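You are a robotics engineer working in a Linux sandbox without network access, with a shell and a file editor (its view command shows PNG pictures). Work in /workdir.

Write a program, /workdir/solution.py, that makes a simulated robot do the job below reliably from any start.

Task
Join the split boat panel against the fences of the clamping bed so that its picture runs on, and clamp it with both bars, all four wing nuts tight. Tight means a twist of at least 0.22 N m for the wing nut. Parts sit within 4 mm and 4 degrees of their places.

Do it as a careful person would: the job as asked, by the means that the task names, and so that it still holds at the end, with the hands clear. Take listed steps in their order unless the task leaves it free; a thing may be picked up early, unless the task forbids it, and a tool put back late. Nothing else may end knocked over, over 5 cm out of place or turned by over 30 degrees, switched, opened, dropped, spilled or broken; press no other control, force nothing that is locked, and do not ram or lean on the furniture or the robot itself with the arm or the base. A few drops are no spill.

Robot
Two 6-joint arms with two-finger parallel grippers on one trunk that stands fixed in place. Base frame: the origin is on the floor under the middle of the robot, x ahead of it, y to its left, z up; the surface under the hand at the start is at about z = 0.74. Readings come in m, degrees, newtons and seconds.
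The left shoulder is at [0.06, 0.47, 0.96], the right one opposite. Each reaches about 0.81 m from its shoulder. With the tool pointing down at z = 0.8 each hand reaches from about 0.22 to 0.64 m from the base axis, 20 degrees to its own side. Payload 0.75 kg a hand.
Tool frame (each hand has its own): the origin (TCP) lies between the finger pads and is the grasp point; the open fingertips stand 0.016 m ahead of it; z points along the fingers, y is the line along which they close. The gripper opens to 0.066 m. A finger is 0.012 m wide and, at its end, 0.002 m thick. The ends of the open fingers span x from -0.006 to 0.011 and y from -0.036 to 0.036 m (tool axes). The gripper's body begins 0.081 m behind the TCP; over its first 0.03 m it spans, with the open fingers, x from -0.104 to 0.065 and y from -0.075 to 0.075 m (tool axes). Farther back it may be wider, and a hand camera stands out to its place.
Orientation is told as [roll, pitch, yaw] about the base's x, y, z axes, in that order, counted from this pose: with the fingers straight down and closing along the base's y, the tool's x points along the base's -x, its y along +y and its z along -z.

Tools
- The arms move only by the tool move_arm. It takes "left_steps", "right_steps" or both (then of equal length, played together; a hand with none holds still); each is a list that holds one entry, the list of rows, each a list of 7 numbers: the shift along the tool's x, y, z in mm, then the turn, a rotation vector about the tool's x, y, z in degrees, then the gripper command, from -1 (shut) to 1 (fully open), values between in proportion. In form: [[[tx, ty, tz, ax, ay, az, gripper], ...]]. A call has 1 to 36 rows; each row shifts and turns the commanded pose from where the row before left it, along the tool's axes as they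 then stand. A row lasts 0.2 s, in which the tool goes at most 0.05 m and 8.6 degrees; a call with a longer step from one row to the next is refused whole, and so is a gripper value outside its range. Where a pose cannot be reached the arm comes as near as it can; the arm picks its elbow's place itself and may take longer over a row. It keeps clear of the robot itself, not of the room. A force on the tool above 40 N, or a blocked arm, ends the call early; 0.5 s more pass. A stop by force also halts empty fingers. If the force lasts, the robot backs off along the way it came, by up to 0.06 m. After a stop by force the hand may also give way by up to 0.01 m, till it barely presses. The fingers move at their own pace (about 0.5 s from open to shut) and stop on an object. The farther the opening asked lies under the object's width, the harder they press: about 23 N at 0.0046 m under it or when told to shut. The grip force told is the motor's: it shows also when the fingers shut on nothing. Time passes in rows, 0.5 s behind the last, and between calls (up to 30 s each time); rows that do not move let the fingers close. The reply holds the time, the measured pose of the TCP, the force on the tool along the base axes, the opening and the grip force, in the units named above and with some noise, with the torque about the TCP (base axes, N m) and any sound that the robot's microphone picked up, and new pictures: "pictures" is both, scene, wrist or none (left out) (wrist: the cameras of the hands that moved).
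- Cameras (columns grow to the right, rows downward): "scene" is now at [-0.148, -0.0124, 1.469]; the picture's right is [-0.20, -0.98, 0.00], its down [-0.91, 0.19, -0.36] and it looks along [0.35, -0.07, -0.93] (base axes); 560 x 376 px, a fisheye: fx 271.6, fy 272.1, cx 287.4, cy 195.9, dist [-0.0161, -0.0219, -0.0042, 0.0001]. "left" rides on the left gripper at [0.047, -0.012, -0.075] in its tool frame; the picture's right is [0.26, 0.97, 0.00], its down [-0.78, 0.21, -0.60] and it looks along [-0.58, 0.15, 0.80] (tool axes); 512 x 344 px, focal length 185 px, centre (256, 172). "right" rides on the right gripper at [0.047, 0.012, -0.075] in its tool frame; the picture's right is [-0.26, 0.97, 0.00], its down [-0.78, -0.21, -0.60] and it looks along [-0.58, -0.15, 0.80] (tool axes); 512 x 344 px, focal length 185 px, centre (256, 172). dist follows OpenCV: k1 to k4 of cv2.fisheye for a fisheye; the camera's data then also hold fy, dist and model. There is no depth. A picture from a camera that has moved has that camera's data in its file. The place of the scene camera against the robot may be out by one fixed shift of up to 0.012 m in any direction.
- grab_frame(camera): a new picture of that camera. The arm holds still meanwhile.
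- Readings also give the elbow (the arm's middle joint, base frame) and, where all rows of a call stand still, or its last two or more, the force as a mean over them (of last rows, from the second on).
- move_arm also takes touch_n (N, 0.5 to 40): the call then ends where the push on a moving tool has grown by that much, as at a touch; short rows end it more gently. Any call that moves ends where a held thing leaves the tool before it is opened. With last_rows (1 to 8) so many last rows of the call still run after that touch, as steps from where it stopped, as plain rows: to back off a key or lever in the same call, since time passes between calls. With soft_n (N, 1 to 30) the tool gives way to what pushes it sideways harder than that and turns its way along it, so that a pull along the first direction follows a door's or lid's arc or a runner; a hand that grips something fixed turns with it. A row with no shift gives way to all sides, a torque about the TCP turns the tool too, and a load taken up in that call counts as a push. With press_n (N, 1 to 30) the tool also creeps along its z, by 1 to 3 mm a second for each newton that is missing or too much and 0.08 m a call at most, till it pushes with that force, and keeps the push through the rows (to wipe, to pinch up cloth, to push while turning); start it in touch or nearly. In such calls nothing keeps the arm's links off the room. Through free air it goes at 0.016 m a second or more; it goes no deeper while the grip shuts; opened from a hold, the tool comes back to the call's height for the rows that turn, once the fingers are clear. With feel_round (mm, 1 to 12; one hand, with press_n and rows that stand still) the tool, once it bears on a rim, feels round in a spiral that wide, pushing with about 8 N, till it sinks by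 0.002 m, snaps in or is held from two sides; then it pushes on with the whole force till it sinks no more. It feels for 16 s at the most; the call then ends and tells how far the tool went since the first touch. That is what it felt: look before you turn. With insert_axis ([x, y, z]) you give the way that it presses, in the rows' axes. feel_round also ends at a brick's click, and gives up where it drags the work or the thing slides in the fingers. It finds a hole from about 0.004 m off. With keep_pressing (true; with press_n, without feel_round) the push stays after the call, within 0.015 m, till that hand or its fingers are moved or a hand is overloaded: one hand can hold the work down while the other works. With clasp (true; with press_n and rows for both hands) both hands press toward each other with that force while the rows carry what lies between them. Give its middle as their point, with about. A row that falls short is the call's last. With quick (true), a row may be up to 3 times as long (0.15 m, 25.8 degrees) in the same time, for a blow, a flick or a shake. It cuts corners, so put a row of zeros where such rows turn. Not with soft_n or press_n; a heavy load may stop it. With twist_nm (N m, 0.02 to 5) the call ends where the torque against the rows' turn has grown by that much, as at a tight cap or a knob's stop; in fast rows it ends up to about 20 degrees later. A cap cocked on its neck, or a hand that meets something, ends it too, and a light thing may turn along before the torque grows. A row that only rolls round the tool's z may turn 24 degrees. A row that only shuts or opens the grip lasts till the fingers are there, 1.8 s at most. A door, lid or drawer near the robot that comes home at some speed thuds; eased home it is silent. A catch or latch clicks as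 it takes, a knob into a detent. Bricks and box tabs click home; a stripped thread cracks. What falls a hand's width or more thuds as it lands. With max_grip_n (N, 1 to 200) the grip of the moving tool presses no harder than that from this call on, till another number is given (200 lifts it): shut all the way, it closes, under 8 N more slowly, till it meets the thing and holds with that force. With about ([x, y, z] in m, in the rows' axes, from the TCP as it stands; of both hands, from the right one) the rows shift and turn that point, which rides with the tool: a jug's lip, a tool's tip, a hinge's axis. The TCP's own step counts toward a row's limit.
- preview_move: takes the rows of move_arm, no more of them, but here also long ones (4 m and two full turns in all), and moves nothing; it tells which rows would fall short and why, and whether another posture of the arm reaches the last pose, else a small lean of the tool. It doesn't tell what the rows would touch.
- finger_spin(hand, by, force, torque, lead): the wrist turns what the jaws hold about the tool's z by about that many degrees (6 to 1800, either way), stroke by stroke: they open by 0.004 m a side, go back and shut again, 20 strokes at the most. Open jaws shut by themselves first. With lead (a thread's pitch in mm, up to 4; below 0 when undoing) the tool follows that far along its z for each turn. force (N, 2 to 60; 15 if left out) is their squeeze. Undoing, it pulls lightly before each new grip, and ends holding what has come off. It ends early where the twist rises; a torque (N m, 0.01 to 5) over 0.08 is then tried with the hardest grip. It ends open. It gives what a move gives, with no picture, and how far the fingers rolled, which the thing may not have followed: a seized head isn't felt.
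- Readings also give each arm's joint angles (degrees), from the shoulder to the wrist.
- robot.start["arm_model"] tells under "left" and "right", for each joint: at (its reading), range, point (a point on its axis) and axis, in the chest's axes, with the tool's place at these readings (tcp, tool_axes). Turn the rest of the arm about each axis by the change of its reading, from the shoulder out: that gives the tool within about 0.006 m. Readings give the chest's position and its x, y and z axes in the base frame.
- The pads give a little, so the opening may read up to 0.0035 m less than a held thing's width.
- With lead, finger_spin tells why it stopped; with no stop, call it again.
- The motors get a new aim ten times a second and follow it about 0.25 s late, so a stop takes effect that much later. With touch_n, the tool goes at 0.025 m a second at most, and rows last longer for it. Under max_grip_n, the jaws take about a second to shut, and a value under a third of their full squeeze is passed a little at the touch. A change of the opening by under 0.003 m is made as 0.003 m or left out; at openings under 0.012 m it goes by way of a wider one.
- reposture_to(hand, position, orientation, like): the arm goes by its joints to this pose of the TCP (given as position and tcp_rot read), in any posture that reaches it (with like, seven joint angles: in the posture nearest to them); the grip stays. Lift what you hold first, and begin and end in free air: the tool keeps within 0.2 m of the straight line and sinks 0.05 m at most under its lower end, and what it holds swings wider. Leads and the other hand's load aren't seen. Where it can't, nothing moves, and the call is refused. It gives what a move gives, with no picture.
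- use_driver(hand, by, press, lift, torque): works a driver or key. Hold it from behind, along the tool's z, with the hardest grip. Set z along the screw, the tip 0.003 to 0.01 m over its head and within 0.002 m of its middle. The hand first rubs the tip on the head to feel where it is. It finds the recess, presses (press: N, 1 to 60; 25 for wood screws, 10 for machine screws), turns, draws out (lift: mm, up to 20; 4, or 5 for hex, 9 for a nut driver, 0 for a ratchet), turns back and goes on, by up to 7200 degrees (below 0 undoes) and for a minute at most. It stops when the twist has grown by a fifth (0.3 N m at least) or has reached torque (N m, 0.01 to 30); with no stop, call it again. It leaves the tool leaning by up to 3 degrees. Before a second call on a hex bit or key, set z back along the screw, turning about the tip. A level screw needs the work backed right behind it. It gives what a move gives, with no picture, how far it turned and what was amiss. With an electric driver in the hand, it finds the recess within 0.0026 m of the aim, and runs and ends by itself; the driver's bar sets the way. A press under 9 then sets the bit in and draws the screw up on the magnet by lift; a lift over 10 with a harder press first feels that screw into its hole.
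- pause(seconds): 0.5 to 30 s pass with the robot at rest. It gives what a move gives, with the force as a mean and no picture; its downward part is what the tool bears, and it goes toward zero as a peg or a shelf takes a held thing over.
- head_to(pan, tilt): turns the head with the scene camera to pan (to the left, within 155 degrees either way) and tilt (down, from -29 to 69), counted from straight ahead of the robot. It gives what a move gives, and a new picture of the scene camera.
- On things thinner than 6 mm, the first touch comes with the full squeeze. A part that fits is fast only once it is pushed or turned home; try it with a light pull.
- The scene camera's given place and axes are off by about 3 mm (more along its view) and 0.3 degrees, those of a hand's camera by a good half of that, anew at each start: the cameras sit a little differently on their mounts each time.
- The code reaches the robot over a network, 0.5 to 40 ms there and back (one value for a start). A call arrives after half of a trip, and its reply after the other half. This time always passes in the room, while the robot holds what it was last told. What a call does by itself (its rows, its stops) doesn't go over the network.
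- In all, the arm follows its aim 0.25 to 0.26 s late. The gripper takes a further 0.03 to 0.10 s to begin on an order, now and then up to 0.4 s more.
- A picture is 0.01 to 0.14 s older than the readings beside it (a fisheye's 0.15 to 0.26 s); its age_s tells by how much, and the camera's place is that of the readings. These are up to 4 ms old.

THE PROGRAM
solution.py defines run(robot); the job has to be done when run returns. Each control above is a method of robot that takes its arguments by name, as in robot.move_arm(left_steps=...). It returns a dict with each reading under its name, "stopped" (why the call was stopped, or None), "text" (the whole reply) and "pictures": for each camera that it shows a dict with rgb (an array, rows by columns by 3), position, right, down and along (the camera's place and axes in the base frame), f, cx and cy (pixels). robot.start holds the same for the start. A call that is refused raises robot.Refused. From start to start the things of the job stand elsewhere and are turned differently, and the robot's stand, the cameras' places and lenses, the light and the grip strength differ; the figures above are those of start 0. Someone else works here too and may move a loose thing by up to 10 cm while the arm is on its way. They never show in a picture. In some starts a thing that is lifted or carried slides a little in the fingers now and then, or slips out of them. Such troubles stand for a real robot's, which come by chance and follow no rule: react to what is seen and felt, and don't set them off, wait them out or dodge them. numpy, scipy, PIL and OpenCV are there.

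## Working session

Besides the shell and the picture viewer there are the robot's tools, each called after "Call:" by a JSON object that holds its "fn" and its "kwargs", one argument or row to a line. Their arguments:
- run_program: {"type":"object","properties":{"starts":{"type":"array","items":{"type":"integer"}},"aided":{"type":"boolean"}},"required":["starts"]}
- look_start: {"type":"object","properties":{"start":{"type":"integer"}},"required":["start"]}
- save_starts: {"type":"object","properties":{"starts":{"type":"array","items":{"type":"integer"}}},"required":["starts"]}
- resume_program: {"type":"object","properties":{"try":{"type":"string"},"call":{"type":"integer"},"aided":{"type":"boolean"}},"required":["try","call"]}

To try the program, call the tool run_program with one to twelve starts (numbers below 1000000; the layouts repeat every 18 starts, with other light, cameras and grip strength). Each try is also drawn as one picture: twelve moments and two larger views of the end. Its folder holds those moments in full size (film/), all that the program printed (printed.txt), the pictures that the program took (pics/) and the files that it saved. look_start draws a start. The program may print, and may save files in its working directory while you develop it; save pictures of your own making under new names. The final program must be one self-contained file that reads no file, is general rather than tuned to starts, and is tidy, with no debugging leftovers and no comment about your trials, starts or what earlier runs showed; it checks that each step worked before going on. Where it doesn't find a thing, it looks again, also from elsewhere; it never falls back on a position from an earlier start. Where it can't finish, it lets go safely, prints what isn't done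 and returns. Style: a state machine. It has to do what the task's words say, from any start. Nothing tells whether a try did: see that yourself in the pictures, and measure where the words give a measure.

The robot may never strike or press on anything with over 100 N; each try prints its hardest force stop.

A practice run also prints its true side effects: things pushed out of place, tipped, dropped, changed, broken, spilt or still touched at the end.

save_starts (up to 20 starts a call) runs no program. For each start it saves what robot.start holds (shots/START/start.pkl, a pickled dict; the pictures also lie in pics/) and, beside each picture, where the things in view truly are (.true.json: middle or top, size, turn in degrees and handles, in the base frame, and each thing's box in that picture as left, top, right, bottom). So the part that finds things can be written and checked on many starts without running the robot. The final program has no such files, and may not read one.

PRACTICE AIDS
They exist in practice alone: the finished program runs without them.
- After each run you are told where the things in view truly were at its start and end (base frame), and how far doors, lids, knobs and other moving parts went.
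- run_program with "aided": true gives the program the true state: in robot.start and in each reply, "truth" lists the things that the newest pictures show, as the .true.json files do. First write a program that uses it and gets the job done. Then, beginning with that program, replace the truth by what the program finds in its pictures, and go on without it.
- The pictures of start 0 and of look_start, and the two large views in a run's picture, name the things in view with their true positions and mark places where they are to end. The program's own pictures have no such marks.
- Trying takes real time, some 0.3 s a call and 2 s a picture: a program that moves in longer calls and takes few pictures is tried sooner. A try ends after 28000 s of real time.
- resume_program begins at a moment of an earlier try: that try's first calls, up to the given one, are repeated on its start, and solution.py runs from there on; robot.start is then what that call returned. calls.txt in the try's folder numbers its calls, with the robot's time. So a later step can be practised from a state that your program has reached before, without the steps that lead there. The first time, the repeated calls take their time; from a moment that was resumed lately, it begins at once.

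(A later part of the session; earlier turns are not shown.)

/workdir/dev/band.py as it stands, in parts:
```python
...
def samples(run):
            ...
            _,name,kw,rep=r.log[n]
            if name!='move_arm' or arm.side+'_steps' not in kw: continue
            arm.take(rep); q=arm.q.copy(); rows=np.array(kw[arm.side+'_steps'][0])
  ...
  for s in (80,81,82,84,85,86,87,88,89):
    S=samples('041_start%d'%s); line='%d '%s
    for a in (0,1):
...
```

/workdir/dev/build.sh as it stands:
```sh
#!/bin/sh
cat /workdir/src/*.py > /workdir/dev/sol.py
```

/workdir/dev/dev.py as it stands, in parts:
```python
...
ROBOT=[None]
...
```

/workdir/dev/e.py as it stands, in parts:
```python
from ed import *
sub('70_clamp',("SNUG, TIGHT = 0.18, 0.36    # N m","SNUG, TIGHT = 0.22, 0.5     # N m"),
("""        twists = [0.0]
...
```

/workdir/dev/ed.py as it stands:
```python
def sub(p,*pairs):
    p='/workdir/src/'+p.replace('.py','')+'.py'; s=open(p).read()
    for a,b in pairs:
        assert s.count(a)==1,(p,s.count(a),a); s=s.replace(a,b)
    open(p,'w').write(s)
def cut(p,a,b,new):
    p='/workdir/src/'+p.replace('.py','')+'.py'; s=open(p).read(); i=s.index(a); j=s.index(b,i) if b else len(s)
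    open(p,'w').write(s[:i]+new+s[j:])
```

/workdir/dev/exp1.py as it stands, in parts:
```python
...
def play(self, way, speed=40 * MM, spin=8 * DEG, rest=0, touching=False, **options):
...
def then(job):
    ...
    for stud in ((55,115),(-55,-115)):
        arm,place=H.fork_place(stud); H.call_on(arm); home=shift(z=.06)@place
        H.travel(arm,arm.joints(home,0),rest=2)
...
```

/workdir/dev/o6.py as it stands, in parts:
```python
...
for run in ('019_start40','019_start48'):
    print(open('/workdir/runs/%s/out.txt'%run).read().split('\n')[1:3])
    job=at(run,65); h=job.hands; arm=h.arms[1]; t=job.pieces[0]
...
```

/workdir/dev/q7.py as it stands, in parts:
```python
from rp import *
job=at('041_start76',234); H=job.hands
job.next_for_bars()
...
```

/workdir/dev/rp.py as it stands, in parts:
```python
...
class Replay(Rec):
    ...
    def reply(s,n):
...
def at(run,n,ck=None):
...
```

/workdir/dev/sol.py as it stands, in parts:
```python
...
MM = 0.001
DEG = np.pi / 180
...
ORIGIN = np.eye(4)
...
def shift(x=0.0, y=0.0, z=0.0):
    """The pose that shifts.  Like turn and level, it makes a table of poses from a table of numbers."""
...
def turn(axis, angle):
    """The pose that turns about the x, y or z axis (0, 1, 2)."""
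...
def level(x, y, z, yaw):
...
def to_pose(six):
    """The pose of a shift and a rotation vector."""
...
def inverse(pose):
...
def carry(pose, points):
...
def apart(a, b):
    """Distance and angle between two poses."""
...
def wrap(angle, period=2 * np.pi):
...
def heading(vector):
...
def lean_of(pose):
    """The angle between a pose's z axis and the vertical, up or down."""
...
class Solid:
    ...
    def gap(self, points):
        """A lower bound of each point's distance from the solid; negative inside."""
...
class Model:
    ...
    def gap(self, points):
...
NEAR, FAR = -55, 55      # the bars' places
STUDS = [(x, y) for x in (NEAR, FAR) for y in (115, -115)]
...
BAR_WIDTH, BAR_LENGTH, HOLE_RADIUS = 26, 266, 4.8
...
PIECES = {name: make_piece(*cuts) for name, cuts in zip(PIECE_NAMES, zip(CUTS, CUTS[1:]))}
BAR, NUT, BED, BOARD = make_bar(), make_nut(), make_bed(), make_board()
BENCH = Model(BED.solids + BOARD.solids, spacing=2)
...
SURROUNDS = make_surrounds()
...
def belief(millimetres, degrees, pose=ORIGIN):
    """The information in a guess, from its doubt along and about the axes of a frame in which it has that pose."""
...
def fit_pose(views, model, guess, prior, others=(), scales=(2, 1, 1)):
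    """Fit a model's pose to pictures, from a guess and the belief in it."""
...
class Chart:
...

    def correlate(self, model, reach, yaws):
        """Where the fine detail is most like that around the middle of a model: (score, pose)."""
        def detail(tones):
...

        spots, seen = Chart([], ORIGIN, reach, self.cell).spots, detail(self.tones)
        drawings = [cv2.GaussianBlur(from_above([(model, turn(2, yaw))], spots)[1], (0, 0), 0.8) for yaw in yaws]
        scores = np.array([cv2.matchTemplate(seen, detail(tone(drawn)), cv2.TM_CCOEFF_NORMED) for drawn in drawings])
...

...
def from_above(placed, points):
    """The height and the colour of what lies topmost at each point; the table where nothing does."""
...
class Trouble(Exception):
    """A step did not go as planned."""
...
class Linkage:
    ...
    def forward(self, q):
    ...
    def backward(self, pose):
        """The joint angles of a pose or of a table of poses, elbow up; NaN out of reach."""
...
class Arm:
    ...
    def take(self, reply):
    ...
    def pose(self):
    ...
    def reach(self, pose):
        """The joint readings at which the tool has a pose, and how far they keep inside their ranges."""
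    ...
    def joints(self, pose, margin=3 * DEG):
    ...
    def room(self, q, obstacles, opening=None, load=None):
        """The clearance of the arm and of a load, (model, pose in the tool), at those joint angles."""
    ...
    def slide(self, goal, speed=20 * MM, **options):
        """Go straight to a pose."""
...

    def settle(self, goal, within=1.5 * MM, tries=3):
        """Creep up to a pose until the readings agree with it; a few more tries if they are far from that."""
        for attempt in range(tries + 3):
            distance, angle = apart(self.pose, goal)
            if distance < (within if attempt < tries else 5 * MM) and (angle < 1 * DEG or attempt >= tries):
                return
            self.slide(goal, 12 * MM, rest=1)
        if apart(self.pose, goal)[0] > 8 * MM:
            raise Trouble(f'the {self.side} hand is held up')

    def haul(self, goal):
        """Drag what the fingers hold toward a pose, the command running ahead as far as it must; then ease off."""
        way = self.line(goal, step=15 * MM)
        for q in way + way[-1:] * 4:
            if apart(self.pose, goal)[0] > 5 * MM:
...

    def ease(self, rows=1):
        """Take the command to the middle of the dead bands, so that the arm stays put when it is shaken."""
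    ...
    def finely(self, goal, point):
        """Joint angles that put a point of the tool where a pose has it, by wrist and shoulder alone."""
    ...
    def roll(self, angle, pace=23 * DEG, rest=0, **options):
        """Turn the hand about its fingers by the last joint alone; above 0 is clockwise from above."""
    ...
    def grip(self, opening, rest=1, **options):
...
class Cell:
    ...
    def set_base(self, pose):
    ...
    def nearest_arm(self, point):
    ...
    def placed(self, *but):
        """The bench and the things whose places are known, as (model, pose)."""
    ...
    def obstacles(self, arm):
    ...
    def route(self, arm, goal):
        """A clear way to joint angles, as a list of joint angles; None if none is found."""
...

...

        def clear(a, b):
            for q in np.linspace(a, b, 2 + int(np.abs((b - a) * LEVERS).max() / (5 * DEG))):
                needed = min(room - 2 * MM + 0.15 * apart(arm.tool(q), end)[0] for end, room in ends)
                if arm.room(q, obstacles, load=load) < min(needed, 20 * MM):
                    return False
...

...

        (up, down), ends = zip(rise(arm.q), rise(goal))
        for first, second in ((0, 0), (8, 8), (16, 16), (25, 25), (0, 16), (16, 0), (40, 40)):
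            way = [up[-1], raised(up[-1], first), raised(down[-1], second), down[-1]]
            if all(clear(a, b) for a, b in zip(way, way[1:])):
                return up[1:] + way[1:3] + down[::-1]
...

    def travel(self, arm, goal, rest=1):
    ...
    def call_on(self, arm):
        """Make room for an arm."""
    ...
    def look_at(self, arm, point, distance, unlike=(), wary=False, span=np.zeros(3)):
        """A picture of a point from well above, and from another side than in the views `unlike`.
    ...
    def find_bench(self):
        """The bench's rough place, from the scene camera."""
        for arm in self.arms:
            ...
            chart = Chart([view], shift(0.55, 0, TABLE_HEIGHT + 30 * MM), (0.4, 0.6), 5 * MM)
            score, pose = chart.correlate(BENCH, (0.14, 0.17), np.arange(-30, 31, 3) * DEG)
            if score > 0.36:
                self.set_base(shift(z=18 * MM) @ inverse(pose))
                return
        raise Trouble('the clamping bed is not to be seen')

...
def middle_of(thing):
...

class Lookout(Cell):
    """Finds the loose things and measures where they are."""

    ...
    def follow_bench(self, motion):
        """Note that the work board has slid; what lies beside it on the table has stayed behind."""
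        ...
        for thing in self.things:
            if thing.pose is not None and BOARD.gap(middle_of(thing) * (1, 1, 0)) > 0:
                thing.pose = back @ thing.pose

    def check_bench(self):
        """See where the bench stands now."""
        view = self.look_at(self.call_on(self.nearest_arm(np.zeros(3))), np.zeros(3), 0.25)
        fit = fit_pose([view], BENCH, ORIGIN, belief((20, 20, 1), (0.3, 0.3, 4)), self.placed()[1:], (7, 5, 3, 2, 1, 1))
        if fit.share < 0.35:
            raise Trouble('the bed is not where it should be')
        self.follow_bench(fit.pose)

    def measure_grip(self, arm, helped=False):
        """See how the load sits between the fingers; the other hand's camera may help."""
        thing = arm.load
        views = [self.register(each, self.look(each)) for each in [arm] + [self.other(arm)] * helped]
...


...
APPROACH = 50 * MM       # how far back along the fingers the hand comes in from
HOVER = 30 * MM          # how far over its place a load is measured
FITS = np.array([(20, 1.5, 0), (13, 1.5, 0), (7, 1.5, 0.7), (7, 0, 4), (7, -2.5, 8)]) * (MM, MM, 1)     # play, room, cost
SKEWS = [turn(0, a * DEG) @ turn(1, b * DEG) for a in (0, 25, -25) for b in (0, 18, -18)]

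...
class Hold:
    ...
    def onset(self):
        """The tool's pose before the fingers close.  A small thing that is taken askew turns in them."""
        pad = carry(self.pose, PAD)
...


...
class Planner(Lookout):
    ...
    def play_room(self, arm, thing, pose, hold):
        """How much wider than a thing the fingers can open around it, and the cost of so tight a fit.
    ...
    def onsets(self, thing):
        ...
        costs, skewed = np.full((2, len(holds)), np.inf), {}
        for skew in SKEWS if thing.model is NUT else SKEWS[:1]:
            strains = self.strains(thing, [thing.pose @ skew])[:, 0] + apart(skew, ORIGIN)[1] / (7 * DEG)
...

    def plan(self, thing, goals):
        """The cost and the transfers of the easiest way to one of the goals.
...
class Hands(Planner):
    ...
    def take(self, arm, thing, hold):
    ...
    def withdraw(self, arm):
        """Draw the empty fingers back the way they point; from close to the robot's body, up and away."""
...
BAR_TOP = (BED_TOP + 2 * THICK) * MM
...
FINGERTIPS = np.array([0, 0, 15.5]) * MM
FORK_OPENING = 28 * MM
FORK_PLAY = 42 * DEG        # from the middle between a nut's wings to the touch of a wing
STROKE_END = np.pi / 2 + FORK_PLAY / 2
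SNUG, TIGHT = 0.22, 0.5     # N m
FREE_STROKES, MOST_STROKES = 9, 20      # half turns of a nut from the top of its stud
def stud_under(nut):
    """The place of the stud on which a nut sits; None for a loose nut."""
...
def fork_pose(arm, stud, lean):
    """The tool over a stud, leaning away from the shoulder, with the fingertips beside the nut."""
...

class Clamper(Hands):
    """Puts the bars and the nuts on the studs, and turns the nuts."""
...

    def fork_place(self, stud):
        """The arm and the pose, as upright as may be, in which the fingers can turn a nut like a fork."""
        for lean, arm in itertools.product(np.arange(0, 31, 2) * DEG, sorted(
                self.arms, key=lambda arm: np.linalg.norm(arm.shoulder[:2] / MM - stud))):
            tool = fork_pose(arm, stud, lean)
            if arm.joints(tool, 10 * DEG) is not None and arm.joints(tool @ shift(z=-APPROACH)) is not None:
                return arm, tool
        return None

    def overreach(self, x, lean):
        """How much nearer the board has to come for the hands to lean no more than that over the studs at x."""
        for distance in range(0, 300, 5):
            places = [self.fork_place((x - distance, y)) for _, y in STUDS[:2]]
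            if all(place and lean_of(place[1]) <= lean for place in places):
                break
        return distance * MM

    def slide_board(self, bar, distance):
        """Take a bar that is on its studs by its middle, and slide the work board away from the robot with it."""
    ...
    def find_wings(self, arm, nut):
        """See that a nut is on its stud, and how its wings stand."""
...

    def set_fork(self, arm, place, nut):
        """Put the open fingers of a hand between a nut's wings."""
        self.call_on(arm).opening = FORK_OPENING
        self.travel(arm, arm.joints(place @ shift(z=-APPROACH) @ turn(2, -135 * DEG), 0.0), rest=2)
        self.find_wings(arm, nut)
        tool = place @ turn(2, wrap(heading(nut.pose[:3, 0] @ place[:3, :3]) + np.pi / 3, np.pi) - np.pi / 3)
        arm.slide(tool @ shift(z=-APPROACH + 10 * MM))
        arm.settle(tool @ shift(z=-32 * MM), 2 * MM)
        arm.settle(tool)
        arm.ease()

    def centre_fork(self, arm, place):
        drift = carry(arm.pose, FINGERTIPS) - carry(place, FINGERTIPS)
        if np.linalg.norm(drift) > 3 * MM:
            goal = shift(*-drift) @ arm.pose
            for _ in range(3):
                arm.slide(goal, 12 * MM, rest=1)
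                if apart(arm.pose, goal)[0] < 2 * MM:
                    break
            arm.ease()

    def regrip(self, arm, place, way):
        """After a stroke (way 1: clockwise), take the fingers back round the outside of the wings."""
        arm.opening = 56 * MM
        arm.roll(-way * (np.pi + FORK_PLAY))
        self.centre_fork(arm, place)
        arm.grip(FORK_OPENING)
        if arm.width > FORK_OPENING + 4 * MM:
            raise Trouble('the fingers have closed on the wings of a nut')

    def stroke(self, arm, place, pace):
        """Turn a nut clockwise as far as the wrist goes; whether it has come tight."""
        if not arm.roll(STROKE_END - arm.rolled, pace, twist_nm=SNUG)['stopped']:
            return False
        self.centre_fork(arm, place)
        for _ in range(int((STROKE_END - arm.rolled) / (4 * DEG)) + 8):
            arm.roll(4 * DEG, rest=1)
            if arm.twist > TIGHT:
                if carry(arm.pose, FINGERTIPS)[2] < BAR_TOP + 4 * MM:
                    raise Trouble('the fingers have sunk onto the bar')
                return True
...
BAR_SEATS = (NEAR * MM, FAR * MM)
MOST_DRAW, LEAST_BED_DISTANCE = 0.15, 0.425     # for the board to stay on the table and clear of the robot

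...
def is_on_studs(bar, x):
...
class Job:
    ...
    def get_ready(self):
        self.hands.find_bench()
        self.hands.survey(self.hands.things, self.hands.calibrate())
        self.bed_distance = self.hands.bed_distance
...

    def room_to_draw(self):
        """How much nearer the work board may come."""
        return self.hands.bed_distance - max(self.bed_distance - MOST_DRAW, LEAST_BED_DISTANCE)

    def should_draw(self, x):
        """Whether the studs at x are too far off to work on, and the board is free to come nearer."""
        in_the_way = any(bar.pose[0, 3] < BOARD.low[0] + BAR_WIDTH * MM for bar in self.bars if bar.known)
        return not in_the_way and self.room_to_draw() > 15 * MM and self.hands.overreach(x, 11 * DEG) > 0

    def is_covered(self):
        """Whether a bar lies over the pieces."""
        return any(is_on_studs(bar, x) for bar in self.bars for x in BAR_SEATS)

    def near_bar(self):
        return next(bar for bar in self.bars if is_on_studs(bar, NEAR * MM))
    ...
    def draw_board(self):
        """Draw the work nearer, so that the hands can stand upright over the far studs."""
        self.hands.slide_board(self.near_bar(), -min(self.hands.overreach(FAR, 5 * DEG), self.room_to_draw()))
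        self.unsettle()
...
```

```bash
cd /workdir/dev; sed -i 's/home=shift(z=.06)@place/home=place@shift(z=-.04)/' exp1.py; python3 - <<'E'
from rp import *
job=at('041_start87',877); H=job.hands
for stud in ((55,115),(-55,-115)):
    arm,place=H.fork_place(stud)
    for z in (.03,.04,.05):
        q=arm.joints(place@shift(z=-z),0); print(q if q is None else (q/DEG, H.route(arm,q) is not None))
E
```

```text
(array([47.27, 59.04, 30.39, -2.27, 84.72, -2.18]), True)
(array([47.27, 58.75, 29.06, -2.27, 86.34, -2.18]), True)
(array([47.27, 58.62, 27.4 , -2.27, 88.13, -2.18]), True)
(array([ 34.8 ,  13.06, 112.08,  -2.21,  53.  ,  -2.15]), True)
(array([ 34.81,  11.98, 111.38,  -2.21,  54.77,  -2.15]), True)
(array([ 34.81,  10.95, 110.63,  -2.21,  56.56,  -2.15]), True)
```

Call:
{"fn": "resume_program", "kwargs": {
  "try": "041_start87",
  "call": 877,
  "aided": true
}}

```text
start 87: the program ran to its end; ended at 1540 s after 9 calls; force stops 0; side effects: none; picture: runs/043_start87/film.png
truly, at the start (base frame, m): sun piece middle [0.585, -0.505, 0.762], turned 4.0 degrees; red sail piece middle [0.478, 0.066, 0.762], turned -90.0 degrees; white sail piece middle [0.421, -0.395, 0.762], turned 23.0 degrees; sprig piece middle [0.576, 0.172, 0.762], turned -108.0 degrees; clamping bar middle [0.319, 0.087, 0.762], turned 91.0 degrees; clamping bar middle [0.318, -0.305, 0.762], turned -90.0 degrees; wing nut middle [0.475, 0.27, 0.75], turned -169.0 degrees; wing nut middle [0.532, -0.367, 0.761], turned 41.0 degrees; wing nut middle [0.401, 0.218, 0.761], turned -31.0 degrees; wing nut middle [0.412, -0.535, 0.761], turned -179.0 degrees; clamping bed middle [0.473, -0.145, 0.786], turned -90.0 degrees; clamp work board middle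 [0.443, -0.145, 0.749], turned -90.0 degrees; blue work t-shirt middle [0.482, 0.402, 0.784], its own corners (two of the hem, then the upper outer ends) [[0.576, 0.41, 0.744], [0.472, 0.383, 0.742], [0.563, 0.531, 0.752], [0.551, 0.343, 0.741]], the middle of its top edge [0.372, 0.434, 0.744], 12% lying open; clamp leaflet middle [0.742, -0.125, 0.873], turned -82.0 degrees
truly, at the end (base frame, m): sun piece middle [0.429, -0.086, 0.782], turned -90.0 degrees; red sail piece middle [0.429, -0.123, 0.782], turned -90.0 degrees; white sail piece middle [0.429, -0.166, 0.782], turned -90.0 degrees; sprig piece middle [0.429, -0.205, 0.782], turned -90.0 degrees; clamping bar middle [0.485, -0.148, 0.802], turned -90.0 degrees; clamping bar middle [0.373, -0.147, 0.802], turned -90.0 degrees; wing nut middle [0.484, -0.032, 0.824], turned 52.0 degrees; wing nut middle [0.374, -0.261, 0.824], turned -142.0 degrees; wing nut middle [0.374, -0.031, 0.824], turned -104.0 degrees; clamping bed middle [0.429, -0.147, 0.786], turned -90.0 degrees; clamp work board middle [0.399, -0.147, 0.749], turned -90.0 degrees; blue work t-shirt middle [0.482, 0.402, 0.784], its own corners (two of the hem, then the upper outer ends) [[0.576, 0.41, 0.744], [0.472, 0.383, 0.742], [0.563, 0.531, 0.752], [0.551, 0.343, 0.741]], the middle of its top edge [0.372, 0.434, 0.744], 12% lying open; clamp leaflet middle [0.742, -0.125, 0.873], turned -82.0 degrees; folded work t-shirt middle [0.463, 0.746, 0.769], turned -89.0 degrees; folded work t-shirt middle [0.48, 0.751, 0.749], turned -91.0 degrees
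```

```bash
cd /workdir; tail -15 runs/043_start87/out.txt | cut -c1-220
```

```text
Traceback (most recent call last):
  File "/workdir/dev/rec.py", line 21, in recorded
    try: yield r
         ^^^^^^^
  File "/workdir/dev/dev.py", line 70, in start
    (then or Job.run)(job)
    ~~~~~~~~~~~~~~~~~^^^^^
  File "/workdir/dev/exp1.py", line 34, in then
    play(arm,arm.line(goal),12*MM,rest=1); errs.append((arm.pose-goal)[:3,3]/MM); leads.append(CFG['lead'][:3]*np.sign(arm.q-q0)[:3])
             ~~~~~~~~^^^^^^
  File "/workdir/dev/sol.py", line 915, in line
    raise Trouble(f'the {self.side} arm cannot go that way')
sol.Trouble: the right arm cannot go that way
real 15 cpu 0
```

```bash
cd /workdir/dev; sed -i 's/home=place@shift(z=-.04)/home=shift(-.008,-.008,0)@place@shift(z=-.04)/; s/for stud in ((55,115),(-55,-115)):/for stud in ((55,115),(55,-115)):/' exp1.py; grep -n "home=\|for stud" exp1.py
```

```text
27:    for stud in ((55,115),(55,-115)):
28:        arm,place=H.fork_place(stud); H.call_on(arm); home=shift(-.008,-.008,0)@place@shift(z=-.04)
```

Call:
{"fn": "resume_program", "kwargs": {
  "try": "041_start87",
  "call": 877
}}

```text
start 87: the program ran to its end; ended at 1820 s after 194 calls; force stops 0; side effects: none; picture: runs/044_start87/film.png
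truly, at the start (base frame, m): sun piece middle [0.585, -0.505, 0.762], turned 4.0 degrees; red sail piece middle [0.478, 0.066, 0.762], turned -90.0 degrees; white sail piece middle [0.421, -0.395, 0.762], turned 23.0 degrees; sprig piece middle [0.576, 0.172, 0.762], turned -108.0 degrees; clamping bar middle [0.319, 0.087, 0.762], turned 91.0 degrees; clamping bar middle [0.318, -0.305, 0.762], turned -90.0 degrees; wing nut middle [0.475, 0.27, 0.75], turned -169.0 degrees; wing nut middle [0.532, -0.367, 0.761], turned 41.0 degrees; wing nut middle [0.401, 0.218, 0.761], turned -31.0 degrees; wing nut middle [0.412, -0.535, 0.761], turned -179.0 degrees; clamping bed middle [0.473, -0.145, 0.786], turned -90.0 degrees; clamp work board middle [0.443, -0.145, 0.749], turned -90.0 degrees; blue work t-shirt middle [0.482, 0.402, 0.784], its own corners (two of the hem, then the upper outer ends) [[0.576, 0.41, 0.744], [0.472, 0.383, 0.742], [0.563, 0.531, 0.752], [0.551, 0.343, 0.741]], the middle of its top edge [0.372, 0.434, 0.744], 12% lying open; clamp leaflet middle [0.742, -0.125, 0.873], turned -82.0 degrees
truly, at the end (base frame, m): sun piece middle [0.429, -0.086, 0.782], turned -90.0 degrees; red sail piece middle [0.429, -0.123, 0.782], turned -90.0 degrees; white sail piece middle [0.429, -0.166, 0.782], turned -90.0 degrees; sprig piece middle [0.429, -0.205, 0.782], turned -90.0 degrees; clamping bar middle [0.485, -0.148, 0.802], turned -90.0 degrees; clamping bar middle [0.373, -0.147, 0.802], turned -90.0 degrees; wing nut middle [0.484, -0.032, 0.824], turned 52.0 degrees; wing nut middle [0.374, -0.261, 0.824], turned -142.0 degrees; wing nut middle [0.374, -0.031, 0.824], turned -104.0 degrees; wing nut middle [0.484, -0.262, 0.824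], turned 21.0 degrees; clamping bed middle [0.429, -0.147, 0.786], turned -90.0 degrees; clamp work board middle [0.399, -0.147, 0.749], turned -90.0 degrees; blue work t-shirt middle [0.482, 0.402, 0.784], its own corners (two of the hem, then the upper outer ends) [[0.576, 0.41, 0.744], [0.472, 0.383, 0.742], [0.563, 0.531, 0.752], [0.551, 0.343, 0.741]], the middle of its top edge [0.372, 0.434, 0.744], 12% lying open; clamp leaflet middle [0.742, -0.125, 0.873], turned -82.0 degrees; folded work t-shirt middle [0.463, 0.746, 0.769], turned -89.0 degrees; folded work t-shirt middle [0.48, 0.751, 0.749], turned -91.0 degrees
```

```bash
cd /workdir; tail -15 runs/044_start87/out.txt | cut -c1-220
```

```text
(55, 115) {'least': 1, 'take': 0, 'ease': 0} err med 2.6 rms 2.9 max 4.5 [0.84 0.69 2.67] lead [ 0.15  0.76 -0.15] band [0.12 1.36 0.3 ]
(55, 115) {'least': 2, 'take': 0.8, 'ease': 0} err med 2.4 rms 2.9 max 5.4 [1.09 0.78 2.62] lead [0.08 1.23 0.39] band [0.12 1.36 0.3 ]
(55, 115) {'least': 3, 'take': 0.8, 'ease': 0} err med 2.1 rms 2.8 max 4.9 [0.86 0.7  2.56] lead [0.09 1.02 0.19] band [0.12 1.36 0.3 ]
(55, 115) {'least': 3, 'take': 0.8, 'ease': 1} err med 2.3 rms 2.7 max 4.1 [0.88 1.17 2.31] lead [0.08 1.06 0.4 ] band [0.12 1.36 0.3 ]
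(55, 115) {'least': 5, 'take': 0.8, 'ease': 0} err med 2.3 rms 2.8 max 4.4 [0.32 1.04 2.57] lead [0.1  1.03 0.11] band [0.12 1.36 0.3 ]
(55, 115) {'least': 4, 'take': 0, 'ease': 0} err med 2.0 rms 2.8 max 5.0 [0.88 0.95 2.5 ] lead [0.13 1.04 0.27] band [0.12 1.36 0.3 ]
(55, -115) {'least': 1, 'take': 0, 'ease': 0} err med 2.6 rms 2.8 max 4.2 [1.66 0.88 2.09] lead [0.15 1.07 0.39] band [0.12 1.15 0.3 ]
(55, -115) {'least': 2, 'take': 0.8, 'ease': 0} err med 2.6 rms 2.7 max 4.4 [1.45 0.85 2.1 ] lead [0.14 1.06 0.34] band [0.12 1.15 0.3 ]
(55, -115) {'least': 3, 'take': 0.8, 'ease': 0} err med 2.9 rms 2.9 max 4.5 [1.53 0.68 2.35] lead [0.15 1.08 0.24] band [0.12 1.15 0.3 ]
(55, -115) {'least': 3, 'take': 0.8, 'ease': 1} err med 2.3 rms 2.4 max 3.5 [0.88 0.75 2.08] lead [0.1  1.01 0.36] band [0.12 1.15 0.3 ]
(55, -115) {'least': 5, 'take': 0.8, 'ease': 0} err med 2.8 rms 2.7 max 3.8 [1.28 0.61 2.25] lead [0.12 0.99 0.18] band [0.12 1.15 0.3 ]
(55, -115) {'least': 4, 'take': 0, 'ease': 0} err med 2.4 rms 2.5 max 4.1 [1.11 0.88 2.11] lead [0.15 1.07 0.28] band [0.12 1.15 0.3 ]
1071  1820 END
real 384 cpu 1
```

```bash
cd /workdir/dev; cat > q9.py <<'E'
from rp import *
for s in (80,81,82,84,85,86,87,88,89):
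    run='041_start%d'%s; L=[l.split() for l in open('/workdir/runs/%s/out.txt'%run)]
    W=[int(l[0]) for l in L if len(l)>2 and l[2]=='wings']; T=[int(l[0]) for l in L if len(l)>2 and l[2]=='TURNED']
    out=[]
    for w in W:
        t=min([x for x in T if x>w] or [w+100]); job=at(run,w); H=job.hands; r=ROBOT[0]
        side=[l for l in L if l[0]==str(w) and l[2]=='wings'][0]; arm=H.arms['right' in side]
        ns=[n for n in range(w,t) if n in r.log and r.log[n][1]=='move_arm']
        rolls=[n for n in ns if np.abs(np.array(r.log[n][2][arm.side+'_steps'][0])[:,5].sum())>3.5 and np.abs(np.array(r.log[n][2][arm.side+'_steps'][0])[:,:5]).max()<1e-3]
        tips=[];
        for n in rolls: arm.take(r.reply(n)); tips.append(carry(arm.pose,FINGERTIPS)/MM)
        tips=np.array(tips); stud=np.array(min(STUDS,key=lambda s:np.linalg.norm(tips[0,:2]-s)))
        out.append('%s%s l%d e%d c%d d%.0f z%.0f-%.0f'%('NF'[int(stud[0]>0)],arm.side[0],lean_of(arm.pose)/DEG,arm.q[2]/DEG,len(ns)-len(rolls),np.linalg.norm(tips[:,:2]-stud,axis=1).max(),tips[:,2].min(),tips[:,2].max()))
    print(s,'L%d'%(s%18),' | '.join(out[2:4]+out[5:]))
E
python3 - < q9.py
```

```text
80 L8 Nl l0 e46 c11 d3 z69-74 | Nr l0 e75 c4 d4 z71-71 | Fl l5 e40 c27 d4 z64-76 | Fr l0 e61 c28 d3 z68-75 | Fl l4 e37 c8 d2 z69-74 | Fr l0 e61 c8 d3 z72-73 | Fl l3 e37 c10 d2 z73-74
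81 L9 Nl l0 e46 c7 d2 z69-71 | Nr l0 e96 c4 d2 z71-71 | Fl l15 e35 c18 d5 z68-80 | Fr l0 e66 c19 d3 z72-75 | Fl l16 e33 c15 d7 z66-81 | Fr l0 e65 c6 d2 z71-71 | Fl l16 e36 c8 d5 z74-80
82 L10 Nl l1 e48 c12 d6 z70-77 | Nr l0 e73 c8 d1 z71-71 | Fl l4 e41 c17 d3 z68-74 | Fr l0 e63 c24 d2 z70-74 | Fl l4 e40 c10 d2 z69-76 | Fr l0 e61 c8 d1 z68-71 | Fl l4 e41 c10 d2 z70-76
84 L12 Nl l0 e46 c8 d3 z69-73 | Nr l0 e95 c4 d2 z71-71 | Fl l9 e38 c27 d6 z66-78 | Fr l0 e81 c17 d3 z72-74 | Fl l8 e36 c15 d3 z68-77 | Fr l0 e80 c4 d3 z71-71 | Fl l8 e39 c24 d23 z66-79
85 L13 Nr l3 e29 c12 d2 z67-73 | Nr l0 e90 c4 d4 z70-70 | Fr l7 e39 c25 d4 z72-78 | Fr l0 e88 c15 d2 z71-71 | Fr l7 e41 c14 d4 z70-75 | Fr l0 e88 c4 d3 z71-71 | Fr l6 e36 c12 d4 z72-76
86 L14 Nl l0 e67 c15 d2 z68-74 | Nr l0 e90 c10 d4 z69-71 | Fl l6 e40 c25 d3 z66-74 | Fr l0 e60 c18 d3 z71-73 | Fl l3 e31 c10 d3 z67-72 | Fr l0 e59 c4 d2 z69-69 | Fl l4 e35 c14 d3 z74-74
87 L15 Nr l0 e65 c7 d3 z73-75 | Nr l0 e113 c4 d2 z70-70 | Fr l6 e38 c34 d5 z65-77 | Fr l0 e88 c15 d2 z69-70 | Fr l8 e43 c15 d3 z73-78 | Fr l0 e88 c6 d3 z70-71 | Fr l7 e39 c35 d10 z65-92 | Fr l6 e39 c12 d5 z74-76
88 L16 Nl l0 e61 c6 d2 z68-71 | Nr l0 e104 c5 d2 z71-71 | Fl l6 e34 c22 d4 z64-76 | Fr l0 e78 c17 d2 z70-71 | Fl l7 e35 c18 d4 z69-79 | Fr l0 e78 c12 d3 z68-70 | Fl l6 e34 c13 d4 z72-76
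89 L17 Nr l5 e37 c16 d4 z72-82 | Nr l0 e89 c5 d2 z71-71 | Fr l5 e31 c23 d5 z68-80 | Fr l0 e86 c20 d2 z68-69 | Fr l8 e40 c24 d5 z72-80 | Fr l0 e87 c6 d2 z68-68 | Fr l6 e33 c11 d6 z74-76
```

```bash
cd /workdir/dev; cat > q10.py <<'E'
from rp import *
# lead (command - reading) around twist stops, shoulder and elbow
for run,a,b in (('041_start87',877,893),('041_start84',853,868),('041_start89',860,890)):
    job=at(run,a); r=ROBOT[0]; print(run)
    cmd={arm.side:arm.linkage.forward(arm.command) for arm in job.hands.arms}
    ck=max(k for k in (int(os.path.basename(f)[1:-3]) for f in glob.glob(r.run+'/c*.ck')) if k<=a)
    for n in range(ck+1,b):
        _,name,kw,rep=r.log[n]
        if name!='move_arm': continue
        arm=job.hands.arms['right_steps' in kw]; q0=arm.q; arm.take(rep)
        for row in np.array(kw[arm.side+'_steps'][0]): cmd[arm.side]=cmd[arm.side]@to_pose(np.r_[row[:3]*MM,row[3:6]*DEG])
        if rep['stopped']: cmd[arm.side]=arm.read
        if n>a: print(n,arm.side[0],'lead',(arm.linkage.backward(cmd[arm.side])-arm.q)[:3]/DEG,'moved',(arm.q-q0)[:3]/DEG,'z %.0f'%(carry(arm.pose,FINGERTIPS)[2]/MM),'STOP'*bool(rep['stopped']))
E
python3 - < q10.py
```

```text
041_start87
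878 r lead [ 0.32 -0.65  1.86] moved [ 19.96  32.62 -62.34] z 113 
880 r lead [ 0.24 -3.2   2.76] moved [ 0.16 -1.4   2.17] z 117 
881 r lead [ 0.1  -0.33  2.2 ] moved [-0.19  0.25  2.08] z 103 
882 r lead [ 0.23 -0.8   1.36] moved [ 0.18  0.54 -0.15] z 98 
883 r lead [-0.01 -1.71  0.04] moved [-0.05 -2.15  1.04] z 115 
884 r lead [-0.02 -0.55  1.6 ] moved [ 0.01  2.8  -2.58] z 100 
885 r lead [-0.03 -2.51  1.64] moved [-0.03 -1.56  1.36] z 109 
886 r lead [0.01 0.31 1.05] moved [-0.04  1.8   3.54] z 72 
887 r lead [ 0.27 -0.6   1.64] moved [-0.02  1.06 -1.65] z 69 
888 r lead [ 0.29 -4.08  3.91] moved [ 0.02  0.1  -0.97] z 73 
889 r lead [ 0.13 -2.36  1.87] moved [ 0.02 -0.04  1.14] z 68 
890 r lead [0. 0. 0.] moved [-0.03  0.13  0.33] z 65 STOP
891 r lead [ 0.23  0.86 -0.86] moved [-0.01  2.3  -4.56] z 64 
892 r lead [ 0.29 -1.97 -1.88] moved [ 0.01 -0.33  0.62] z 65 
041_start84
854 l lead [ 0.66 -0.44  0.96] moved [ 49.11  67.98 -79.88] z 110 
856 l lead [ 0.43 -3.25  1.53] moved [-0.85 -1.37  2.13] z 114 
857 l lead [ 0.46 -0.66  1.77] moved [-0.03  0.69  1.33] z 99 
858 l lead [ 0.77 -2.73  1.14] moved [-0.05 -0.78 -0.23] z 109 
859 l lead [ 0.62 -0.62  1.67] moved [ 0.21  1.07 -0.62] z 101 
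860 l lead [ 0.48 -0.79  2.57] moved [-0.18  2.7   0.55] z 70 
861 l lead [ 0.66 -2.1   2.35] moved [-0.08  0.02 -0.21] z 71 
862 l lead [0. 0. 0.] moved [ 0.28 -0.    0.45] z 68 STOP
863 l lead [-0.3   1.41 -0.93] moved [-0.03  1.08 -2.07] z 68 
864 l lead [-0.36  0.23  1.04] moved [-0.07  1.21 -2.41] z 68 
865 l lead [-0.4  -2.04 -0.03] moved [-0.04 -1.33  2.92] z 67 
866 l lead [-0.26 -0.74  0.08] moved [ 0.    0.04 -0.07] z 67 
867 l lead [-0.27 -0.78  0.22] moved [ 0.01  0.04 -0.14] z 67 
041_start89
861 r lead [ 0.05 -0.13 -0.58] moved [-0.05  0.04 -0.16] z 71 
862 r lead [ 0.05 -0.18 -0.48] moved [ 0.    0.05 -0.1 ] z 71 
863 r lead [0. 0. 0.] moved [ 0.08 -0.08 -0.38] z 74 STOP
864 r lead [-0.01 -0.03  0.02] moved [ 0.01  0.03 -0.02] z 74 
865 r lead [-0.01 -0.11  0.18] moved [-0.    0.08 -0.16] z 74 
866 r lead [-0.05 -0.06  0.07] moved [ 0.04 -0.05  0.1 ] z 74 
867 r lead [-0.06 -0.01 -0.01] moved [ 0.01 -0.04  0.09] z 74 
868 r lead [-0.03  0.   -0.03] moved [-0.03 -0.02  0.02] z 74 
869 r lead [-0.05 -0.03 -0.02] moved [ 0.03  0.04 -0.01] z 74 
870 r lead [ 0.01 -0.04  0.02] moved [-0.06  0.01 -0.03] z 74 
871 r lead [ 0.01 -0.02 -0.02] moved [ 0.01 -0.02  0.03] z 74 
872 r lead [ 0.03 -0.07  0.07] moved [-0.03  0.04 -0.08] z 74 
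873 r lead [ 0.01 -0.1   0.14] moved [ 0.02  0.03 -0.08] z 74 
874 r lead [ 0.04 -0.11  0.17] moved [-0.03  0.01 -0.03] z 74 
875 r lead [ 0.06 -0.08  0.19] moved [-0.01 -0.02 -0.02] z 74 
876 r lead [ 0.16 -0.06  0.14] moved [-0.11 -0.03  0.05] z 74 
877 r lead [ 0.12  0.02 -0.03] moved [ 0.04 -0.08  0.17] z 74 
878 r lead [ 0.16 -0.01  0.01] moved [-0.04  0.03 -0.04] z 74 
879 r lead [ 0.11  0.01 -0.01] moved [ 0.05 -0.01  0.03] z 74 
880 r lead [ 0.11 -0.09  0.19] moved [ 0.   0.1 -0.2] z 74 
881 r lead [ 0.16 -1.54 -0.83] moved [-0.06 -3.18  0.41] z 104 
882 r lead [ 0.   -1.52  0.58] moved [-19.49 -25.85  42.51] z 125 
884 r lead [0.16 0.64 0.47] moved [0.16 0.96 1.46] z 110 
885 r lead [0.25 0.61 0.84] moved [-0.43  0.48  0.12] z 105 
886 r lead [ 0.31 -1.35  0.54] moved [ 0.42 -0.41  0.56] z 106 
887 r lead [ 0.09  0.8  -0.13] moved [-0.07  0.46 -0.07] z 102 
888 r lead [0.17 0.76 0.44] moved [-0.08  2.78  1.87] z 71 
889 r lead [ 0.21 -0.38  0.11] moved [-0.   -0.02  0.05] z 71 
```

```bash
cd /workdir/dev; python3 - <<'E'
from ed import *
cut('40_arm','    def settle(self','    def haul(self','''    def settle(self, goal, within=1.5 * MM, tries=3):
        """Creep up to a pose until the readings agree with it; a few more tries if they are far from that."""
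        miss = np.zeros(3)
        for attempt in range(tries + 3):
            distance, angle = apart(self.pose, goal)
            if distance < (within if attempt < tries else 5 * MM) and (angle < 1 * DEG or attempt >= tries):
                return
            last, miss = miss, goal[:3, 3] - self.pose[:3, 3]
            short = 0.35 * miss * (miss @ last < 0)     # after an overshoot
            self.slide(shift(*-short) @ goal, np.clip(distance / 2.5, 4 * MM, 12 * MM), rest=1)
        if apart(self.pose, goal)[0] > 8 * MM:
            raise Trouble(f'the {self.side} hand is held up')

''')
cut('70_clamp','    def fork_place(self','    def slide_board(self','''    def fork_place(self, stud):
        """The cost, arm and pose in which the fingers can turn a nut like a fork: upright, the elbow well bent."""
        options = [(np.inf, None, None)]
        for lean, arm in itertools.product(np.arange(0, 31, 2) * DEG, self.arms):
            tool = fork_pose(arm, stud, lean)
            if (q := arm.joints(tool, 10 * DEG)) is not None and arm.joints(tool @ shift(z=-APPROACH)) is not None:
                cost = (lean / (7 * DEG)) ** 2 + (max(52 * DEG - q[2], 0) / (12 * DEG)) ** 2 - 0.01 * q[2]
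                options.append((cost, arm, tool))
        return min(options, key=lambda option: option[0])

    def overreach(self, x, cost):
        """How much nearer the board has to come for the nuts at x to be turned at no more than that cost."""
        for distance in range(0, 300, 5):
            if all(self.fork_place((x - distance, y))[0] < cost for _, y in STUDS[:2]):
                break
        return distance * MM

''')
cut('70_clamp','    def set_fork(self',None,'''    def set_fork(self, arm, place, nut):
        """Put the open fingers of a hand between a nut's wings."""
        self.call_on(arm).opening = FORK_OPENING
        self.travel(arm, arm.joints(place @ shift(z=-APPROACH) @ turn(2, -135 * DEG), 0.0), rest=2)
        self.find_wings(arm, nut)
        tool = place @ turn(2, wrap(heading(nut.pose[:3, 0] @ place[:3, :3]) + np.pi / 3, np.pi) - np.pi / 3)
        arm.slide(tool @ shift(z=-APPROACH + 10 * MM))
        arm.settle(tool @ shift(z=-32 * MM), 2.5 * MM, 2)
        arm.settle(tool, 3 * MM, 1)
        arm.ease()
        self.centre_fork(arm, place, 1.5 * MM)

    def centre_fork(self, arm, place, within=2.5 * MM):
        """Bring the fingertips back to their place by the wrist, and by the shoulder if they are high or low."""
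        for _ in range(3):
            drift = fork_drift(arm, place)
            drift[2] *= abs(drift[2]) > 3 * MM
            if np.linalg.norm(drift) < within:
                return
            q = arm.finely(shift(*-drift) @ arm.pose, FINGERTIPS)
            q[1] = q[1] if drift[2] else arm.q[1]
            arm.play([q], 4 * MM, rest=1, touching=True)
            arm.ease()

    def regrip(self, arm, place, way):
        """After a stroke (way 1: clockwise), take the fingers back round the outside of the wings."""
        arm.opening = 56 * MM
        arm.roll(-way * (np.pi + FORK_PLAY))
        self.centre_fork(arm, place)
        arm.grip(FORK_OPENING)
        if arm.width > FORK_OPENING + 4 * MM:
            raise Trouble('the fingers have closed on the wings of a nut')

    def stroke(self, arm, place, pace):
        """Turn a nut clockwise as far as the wrist goes; whether it has come tight."""
        if not arm.roll(STROKE_END - arm.rolled, pace, twist_nm=SNUG)['stopped']:
            return False
        self.centre_fork(arm, place)
        arm.opening = FORK_OPENING - 5 * MM     # the wings pry the fingers apart
        for _ in range(int((STROKE_END - arm.rolled) / (4 * DEG)) + 8):
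            arm.roll(4 * DEG, rest=1)
            if np.linalg.norm(fork_drift(arm, place) / (8, 8, 13)) > 1 * MM:
                arm.opening = FORK_OPENING
                arm.roll(-FORK_PLAY / 2)
                raise Trouble('the fingers slip off a wing nut')
            if arm.twist > TIGHT:
                if carry(arm.pose, FINGERTIPS)[2] < BAR_TOP + 4 * MM:
                    raise Trouble('the fingers have sunk onto the bar')
                return True
        return False

    def turn_nut(self, nut, strokes=MOST_STROKES, slack=0.0):
        """Turn a nut down till it is tight or has had that many strokes, and then back by the angle `slack`."""
        _, arm, place = self.fork_place(stud_under(nut))
        if arm is None:
            raise Trouble('neither arm can turn a wing nut')
        self.set_fork(arm, place, nut)
        while not (seated := self.stroke(arm, place, (23 if nut.strokes <= FREE_STROKES else 8) * DEG)):
            nut.strokes += 1
            if nut.strokes % MOST_STROKES == 0:
                raise Trouble('a wing nut does not come tight')
            if nut.strokes == strokes:
                break
            self.regrip(arm, place, 1)
        nut.seatings, nut.tight = nut.seatings + seated, seated and not slack
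        arm.opening = FORK_OPENING
        arm.roll(-FORK_PLAY)
        while slack > 0:
            sweep = np.clip(arm.rolled + STROKE_END - FORK_PLAY, 0, slack)
            arm.roll(-FORK_PLAY - sweep, 16 * DEG)
            slack -= sweep
            if slack > 0:
                self.regrip(arm, place, -1)
            else:
                arm.roll(FORK_PLAY)
        nut.pose = level(*nut.pose[:2, 3], BAR_TOP, heading(arm.pose[:3, 1]) + np.pi / 2)
        self.withdraw(arm)


''')
sub('70_clamp',("class Clamper(Hands):",'''def fork_drift(arm, place):
    return carry(arm.pose, FINGERTIPS) - carry(place, FINGERTIPS)


class Clamper(Hands):'''))
cut('90_job','    def room_to_draw(self','    def is_covered(self','''    def room_to_draw(self):
        """How much nearer the work board may come, with the loose things on it still within the hands' reach."""
        loose = [bar for bar in self.bars if not any(is_on_studs(bar, x) for x in BAR_SEATS)]
        if any(bar.pose[0, 3] < BOARD.low[0] + BAR_WIDTH * MM for bar in loose if bar.known):
            return 0.0
        loose += [nut for nut in self.nuts if not stud_under(nut)]
        nearest = min([NEAR * MM - 0.06] + [thing.pose[0, 3] for thing in loose if thing.known and is_on_board(thing)])
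        return self.hands.bed_distance - max(self.bed_distance - MOST_DRAW, LEAST_REACH - nearest)

    def should_draw(self, x):
        """Whether the studs at x are too far off to work on, and the board is free to come nearer."""
        return self.room_to_draw() > 15 * MM and self.hands.overreach(x, 0.8) > 0

''')
sub('90_job',("MOST_DRAW, LEAST_BED_DISTANCE = 0.15, 0.425     # for the board to stay on the table and clear of the robot",
"MOST_DRAW = 0.15            # for the work board to stay well on the table\nLEAST_REACH = 0.27          # how near to the robot a hand can take things"),
("overreach(FAR, 5 * DEG)","overreach(FAR, 0.05)"))
sub('55_keep',("class Lookout(Cell):",'''def is_on_board(thing):
    return BOARD.gap(middle_of(thing) * (1, 1, 0)) <= 0


class Lookout(Cell):'''),("if thing.pose is not None and BOARD.gap(middle_of(thing) * (1, 1, 0)) > 0:","if thing.pose is not None and not is_on_board(thing):"))
cut('55_keep','    def check_bench(self','    def measure_grip(self','''    def check_bench(self):
        """See where the bench stands now.  If it is not near its place, the scene camera looks for it."""
        for _ in range(2):
            view = self.look_at(self.call_on(self.nearest_arm(np.zeros(3))), np.zeros(3), 0.25)
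            fit = fit_pose([view], BENCH, ORIGIN, belief((20, 20, 1), (0.3, 0.3, 4)), self.placed()[1:], (7, 5, 3, 2, 1, 1))
            if fit.share > 0.35:
                return self.follow_bench(fit.pose)
            self.follow_bench(self.base @ self.find_bench())
        raise Trouble('the bed is not where it should be')

''')
sub('50_cell',('"""The bench\'s rough place, from the scene camera."""','"""The bench\'s rough pose in the robot\'s frame, from the scene camera."""'),
("chart.correlate(BENCH, ","chart.correlate(self.placed(), "),
("""                self.set_base(shift(z=18 * MM) @ inverse(pose))
                return
""","""                return pose @ shift(z=-18 * MM)
"""))
sub('32_search',("def correlate(self, model, reach, yaws):\n        \"\"\"Where the fine detail is most like that around the middle of a model: (score, pose).\"\"\"","def correlate(self, placed, reach, yaws):\n        \"\"\"Where the fine detail is most like that around the origin of placed models: (score, pose).\"\"\""),
("from_above([(model, turn(2, yaw))], spots)[1]","from_above(placed, carry(turn(2, -yaw), spots))[1]"))
sub('90_job',("        self.hands.find_bench()\n","        self.hands.set_base(inverse(self.hands.find_bench()))\n"))
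sub('60_plan',("SKEWS = [turn(0, a * DEG) @ turn(1, b * DEG) for a in (0, 25, -25) for b in (0, 18, -18)]",
"NUT_SKEWS = [turn(0, a * DEG) @ turn(1, b * DEG) for a in (0, 25, -25) for b in (0, 18, -18)]\nLONG_SKEWS = turn(0, np.array([0, 12, -12, 22, -22]) * DEG)"),
("SKEWS if thing.model is NUT else SKEWS[:1]","NUT_SKEWS if thing.model is NUT else LONG_SKEWS"),("A small thing that is taken askew","A thing that is taken askew"))
E
sh build.sh; cat > q11.py <<'E'
from rp import *
job=at('041_start76',234); H=job.hands
job.next_for_bars(); print(job.room_to_draw(), H.overreach(FAR,.8))
for run,n in (('041_start84',1004),('041_start87',877),('041_start81',950)):
    job=at(run,n); H=job.hands
    r=ROBOT[0]
    print(H.bed_distance,job.room_to_draw(),H.overreach(FAR,.8),H.overreach(FAR,.05),[(c.round(1),a.side,round(lean_of(p)/DEG),round(a.reach(p)[0][2]/DEG)) for c,a,p in map(H.fork_place,STUDS)])
# route trouble
job=at('041_start88',73); H=job.hands; sun=job.pieces[0]; job.thing=sun
job.goals=[([shift(-6 * MM, -gap * MM) @ PIECES[sun.name][1]], gap / 30) for gap in (14, 20, 27)]
r=ROBOT[0]; q=[a.q.copy() for a in H.arms]
_,steps=H.plan(sun,job.goals); st=steps[0]; arm=st.arm; arm.load=sun; sun.grip=inverse(st.hold.pose)
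goal=arm.joints(shift(z=HOVER)@st.release@st.hold.pose,1*DEG); print(arm.q/DEG,goal/DEG,H.route(arm,goal) is not None)
obs=H.obstacles(arm)
for ang in (0,8,16,25,40):
    rs=lambda q:np.minimum(q + np.array([0, -1, 0.3, 0, 0.4, 0]) * ang * DEG, arm.linkage.high - 2 * DEG)
    print(ang,[ (round(min(x)/MM),int(np.argmin(x))) for x in ([arm.room(q,[o],load=(sun.model,sun.grip)) for o in obs] for q in np.linspace(rs(arm.q),rs(goal),12))])
print(len(obs),[o[0] is SURROUNDS for o in obs].index(True))
E
python3 - < q11.py
```

```text
0.0 0.0
0.4238449881594582 0.038844988159458194 0.04 0.075 [(np.float64(-0.0), 'left', 0, 60), (np.float64(-0.0), 'right', 0, 106), (np.float64(2.9), 'left', 10, 41), (np.float64(-0.0), 'right', 0, 82)]
0.42610685881740085 0.04110685881740084 0.02 0.055 [(np.float64(-0.0), 'right', 0, 65), (np.float64(-0.0), 'right', 0, 114), (np.float64(1.7), 'right', 8, 44), (np.float64(-0.0), 'right', 0, 89)]
0.4696949813365214 0.001434340118846078 0.085 0.125 [(np.float64(0.1), 'left', 2, 49), (np.float64(-0.0), 'right', 0, 96), (np.float64(7.8), 'left', 18, 39), (np.float64(-0.0), 'right', 0, 66)]
  73   160 plan sun piece (57.1,-309.9,9.7|-179.6/0.4) 5.8 r w41 9>10 (-4.8,50.5,30.0|0.0/0.0)
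[ 7.14 58.69 44.14 -0.09 86.77 -1.73] [  46.63   59.43   38.67   -7.99   75.32 -140.1 ] False
0 [(15, 10), (-13, 10), (-5, 10), (6, 2), (4, 2), (-2, 0), (-2, 0), (-3, 0), (7, 0), (11, 0), (17, 0), (23, 0)]
8 [(15, 10), (10, 10), (22, 10), (30, 0), (30, 0), (30, 0), (30, 0), (30, 0), (30, 0), (30, 0), (30, 0), (30, 0)]
16 [(30, 0), (30, 0), (30, 0), (30, 0), (30, 0), (30, 0), (30, 0), (30, 0), (30, 0), (30, 0), (30, 0), (30, 0)]
25 [(30, 0), (30, 0), (30, 0), (30, 0), (30, 0), (30, 0), (30, 0), (30, 0), (30, 0), (30, 0), (30, 0), (30, 0)]
40 [(30, 0), (30, 0), (30, 0), (30, 0), (30, 0), (30, 0), (30, 0), (30, 0), (30, 0), (30, 0), (30, 0), (30, 0)]
16 10
```

```bash
cd /workdir/dev; python3 - <<'E'
from ed import *
sub('50_cell',("        def clear(a, b):","        def clear(a, b, enough):"),("< min(needed, 20 * MM):","< min(needed, enough):"),
("""        for first, second in ((0, 0), (8, 8), (16, 16), (25, 25), (0, 16), (16, 0), (40, 40)):
""","""        lifts = (0, 0), (8, 8), (16, 16), (25, 25), (0, 16), (16, 0), (40, 40)
        for enough, (first, second) in itertools.product((20 * MM, 9 * MM), lifts):
"""),("clear(a, b) for a, b","clear(a, b, enough) for a, b"))
E
sh build.sh; cat > q11.py <<'E'
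from rp import *
job=at('041_start76',234); H=job.hands
job.next_for_bars(); c,steps=H.plan(job.thing,job.goals); print(apart(steps[0].hold.skew,ORIGIN)[1]/DEG, H.play_room(steps[0].arm,job.thing,job.thing.pose,steps[0].hold))
job=at('041_start88',73); H=job.hands; sun=job.pieces[0]; job.thing=sun
job.goals=[([shift(-6 * MM, -gap * MM) @ PIECES[sun.name][1]], gap / 30) for gap in (14, 20, 27)]
_,steps=H.plan(sun,job.goals); st=steps[0]; arm=st.arm; arm.load=sun; sun.grip=inverse(st.hold.pose)
goal=arm.joints(shift(z=HOVER)@st.release@st.hold.pose,1*DEG); print(H.route(arm,goal) is not None)
# scene search with the full bed
import json
for run in ('041_start84','041_start87','041_start81'):
    ck=max(int(os.path.basename(f)[1:-3]) for f in glob.glob('/workdir/runs/%s/c*.ck'%run)); job=at(run,ck); H=job.hands
    f=sorted(glob.glob('/workdir/runs/%s/pics/*scene.png'%run),key=lambda f:int(os.path.basename(f).split('_')[0])); print(f[-1], sorted(os.listdir('/workdir/runs/%s/film'%run))[-4:])
E
python3 - < q11.py
```

```text
 234   439 plan clamping bar (-186.9,214.8,9.0|108.1/11.9) 7.3 l skew w26 26>29 (55.0,0.0,79.0|-90.0/0.0)
11.999999999999986 (np.float64(0.02), np.float64(0.0))
  73   160 plan sun piece (57.1,-309.9,9.7|-179.6/0.4) 5.8 r w41 9>10 (-4.8,50.5,30.0|0.0/0.0)
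True
/workdir/runs/041_start84/pics/003_scene.png ['08_1023s.png', '09_1198s.png', '10_1477s.png', '11_1707s.png']
/workdir/runs/041_start87/pics/004_scene.png ['08_973s.png', '09_1137s.png', '10_1407s.png', '11_1636s.png']
/workdir/runs/041_start81/pics/003_scene.png ['08_1001s.png', '09_1172s.png', '10_1449s.png', '11_1649s.png']
```

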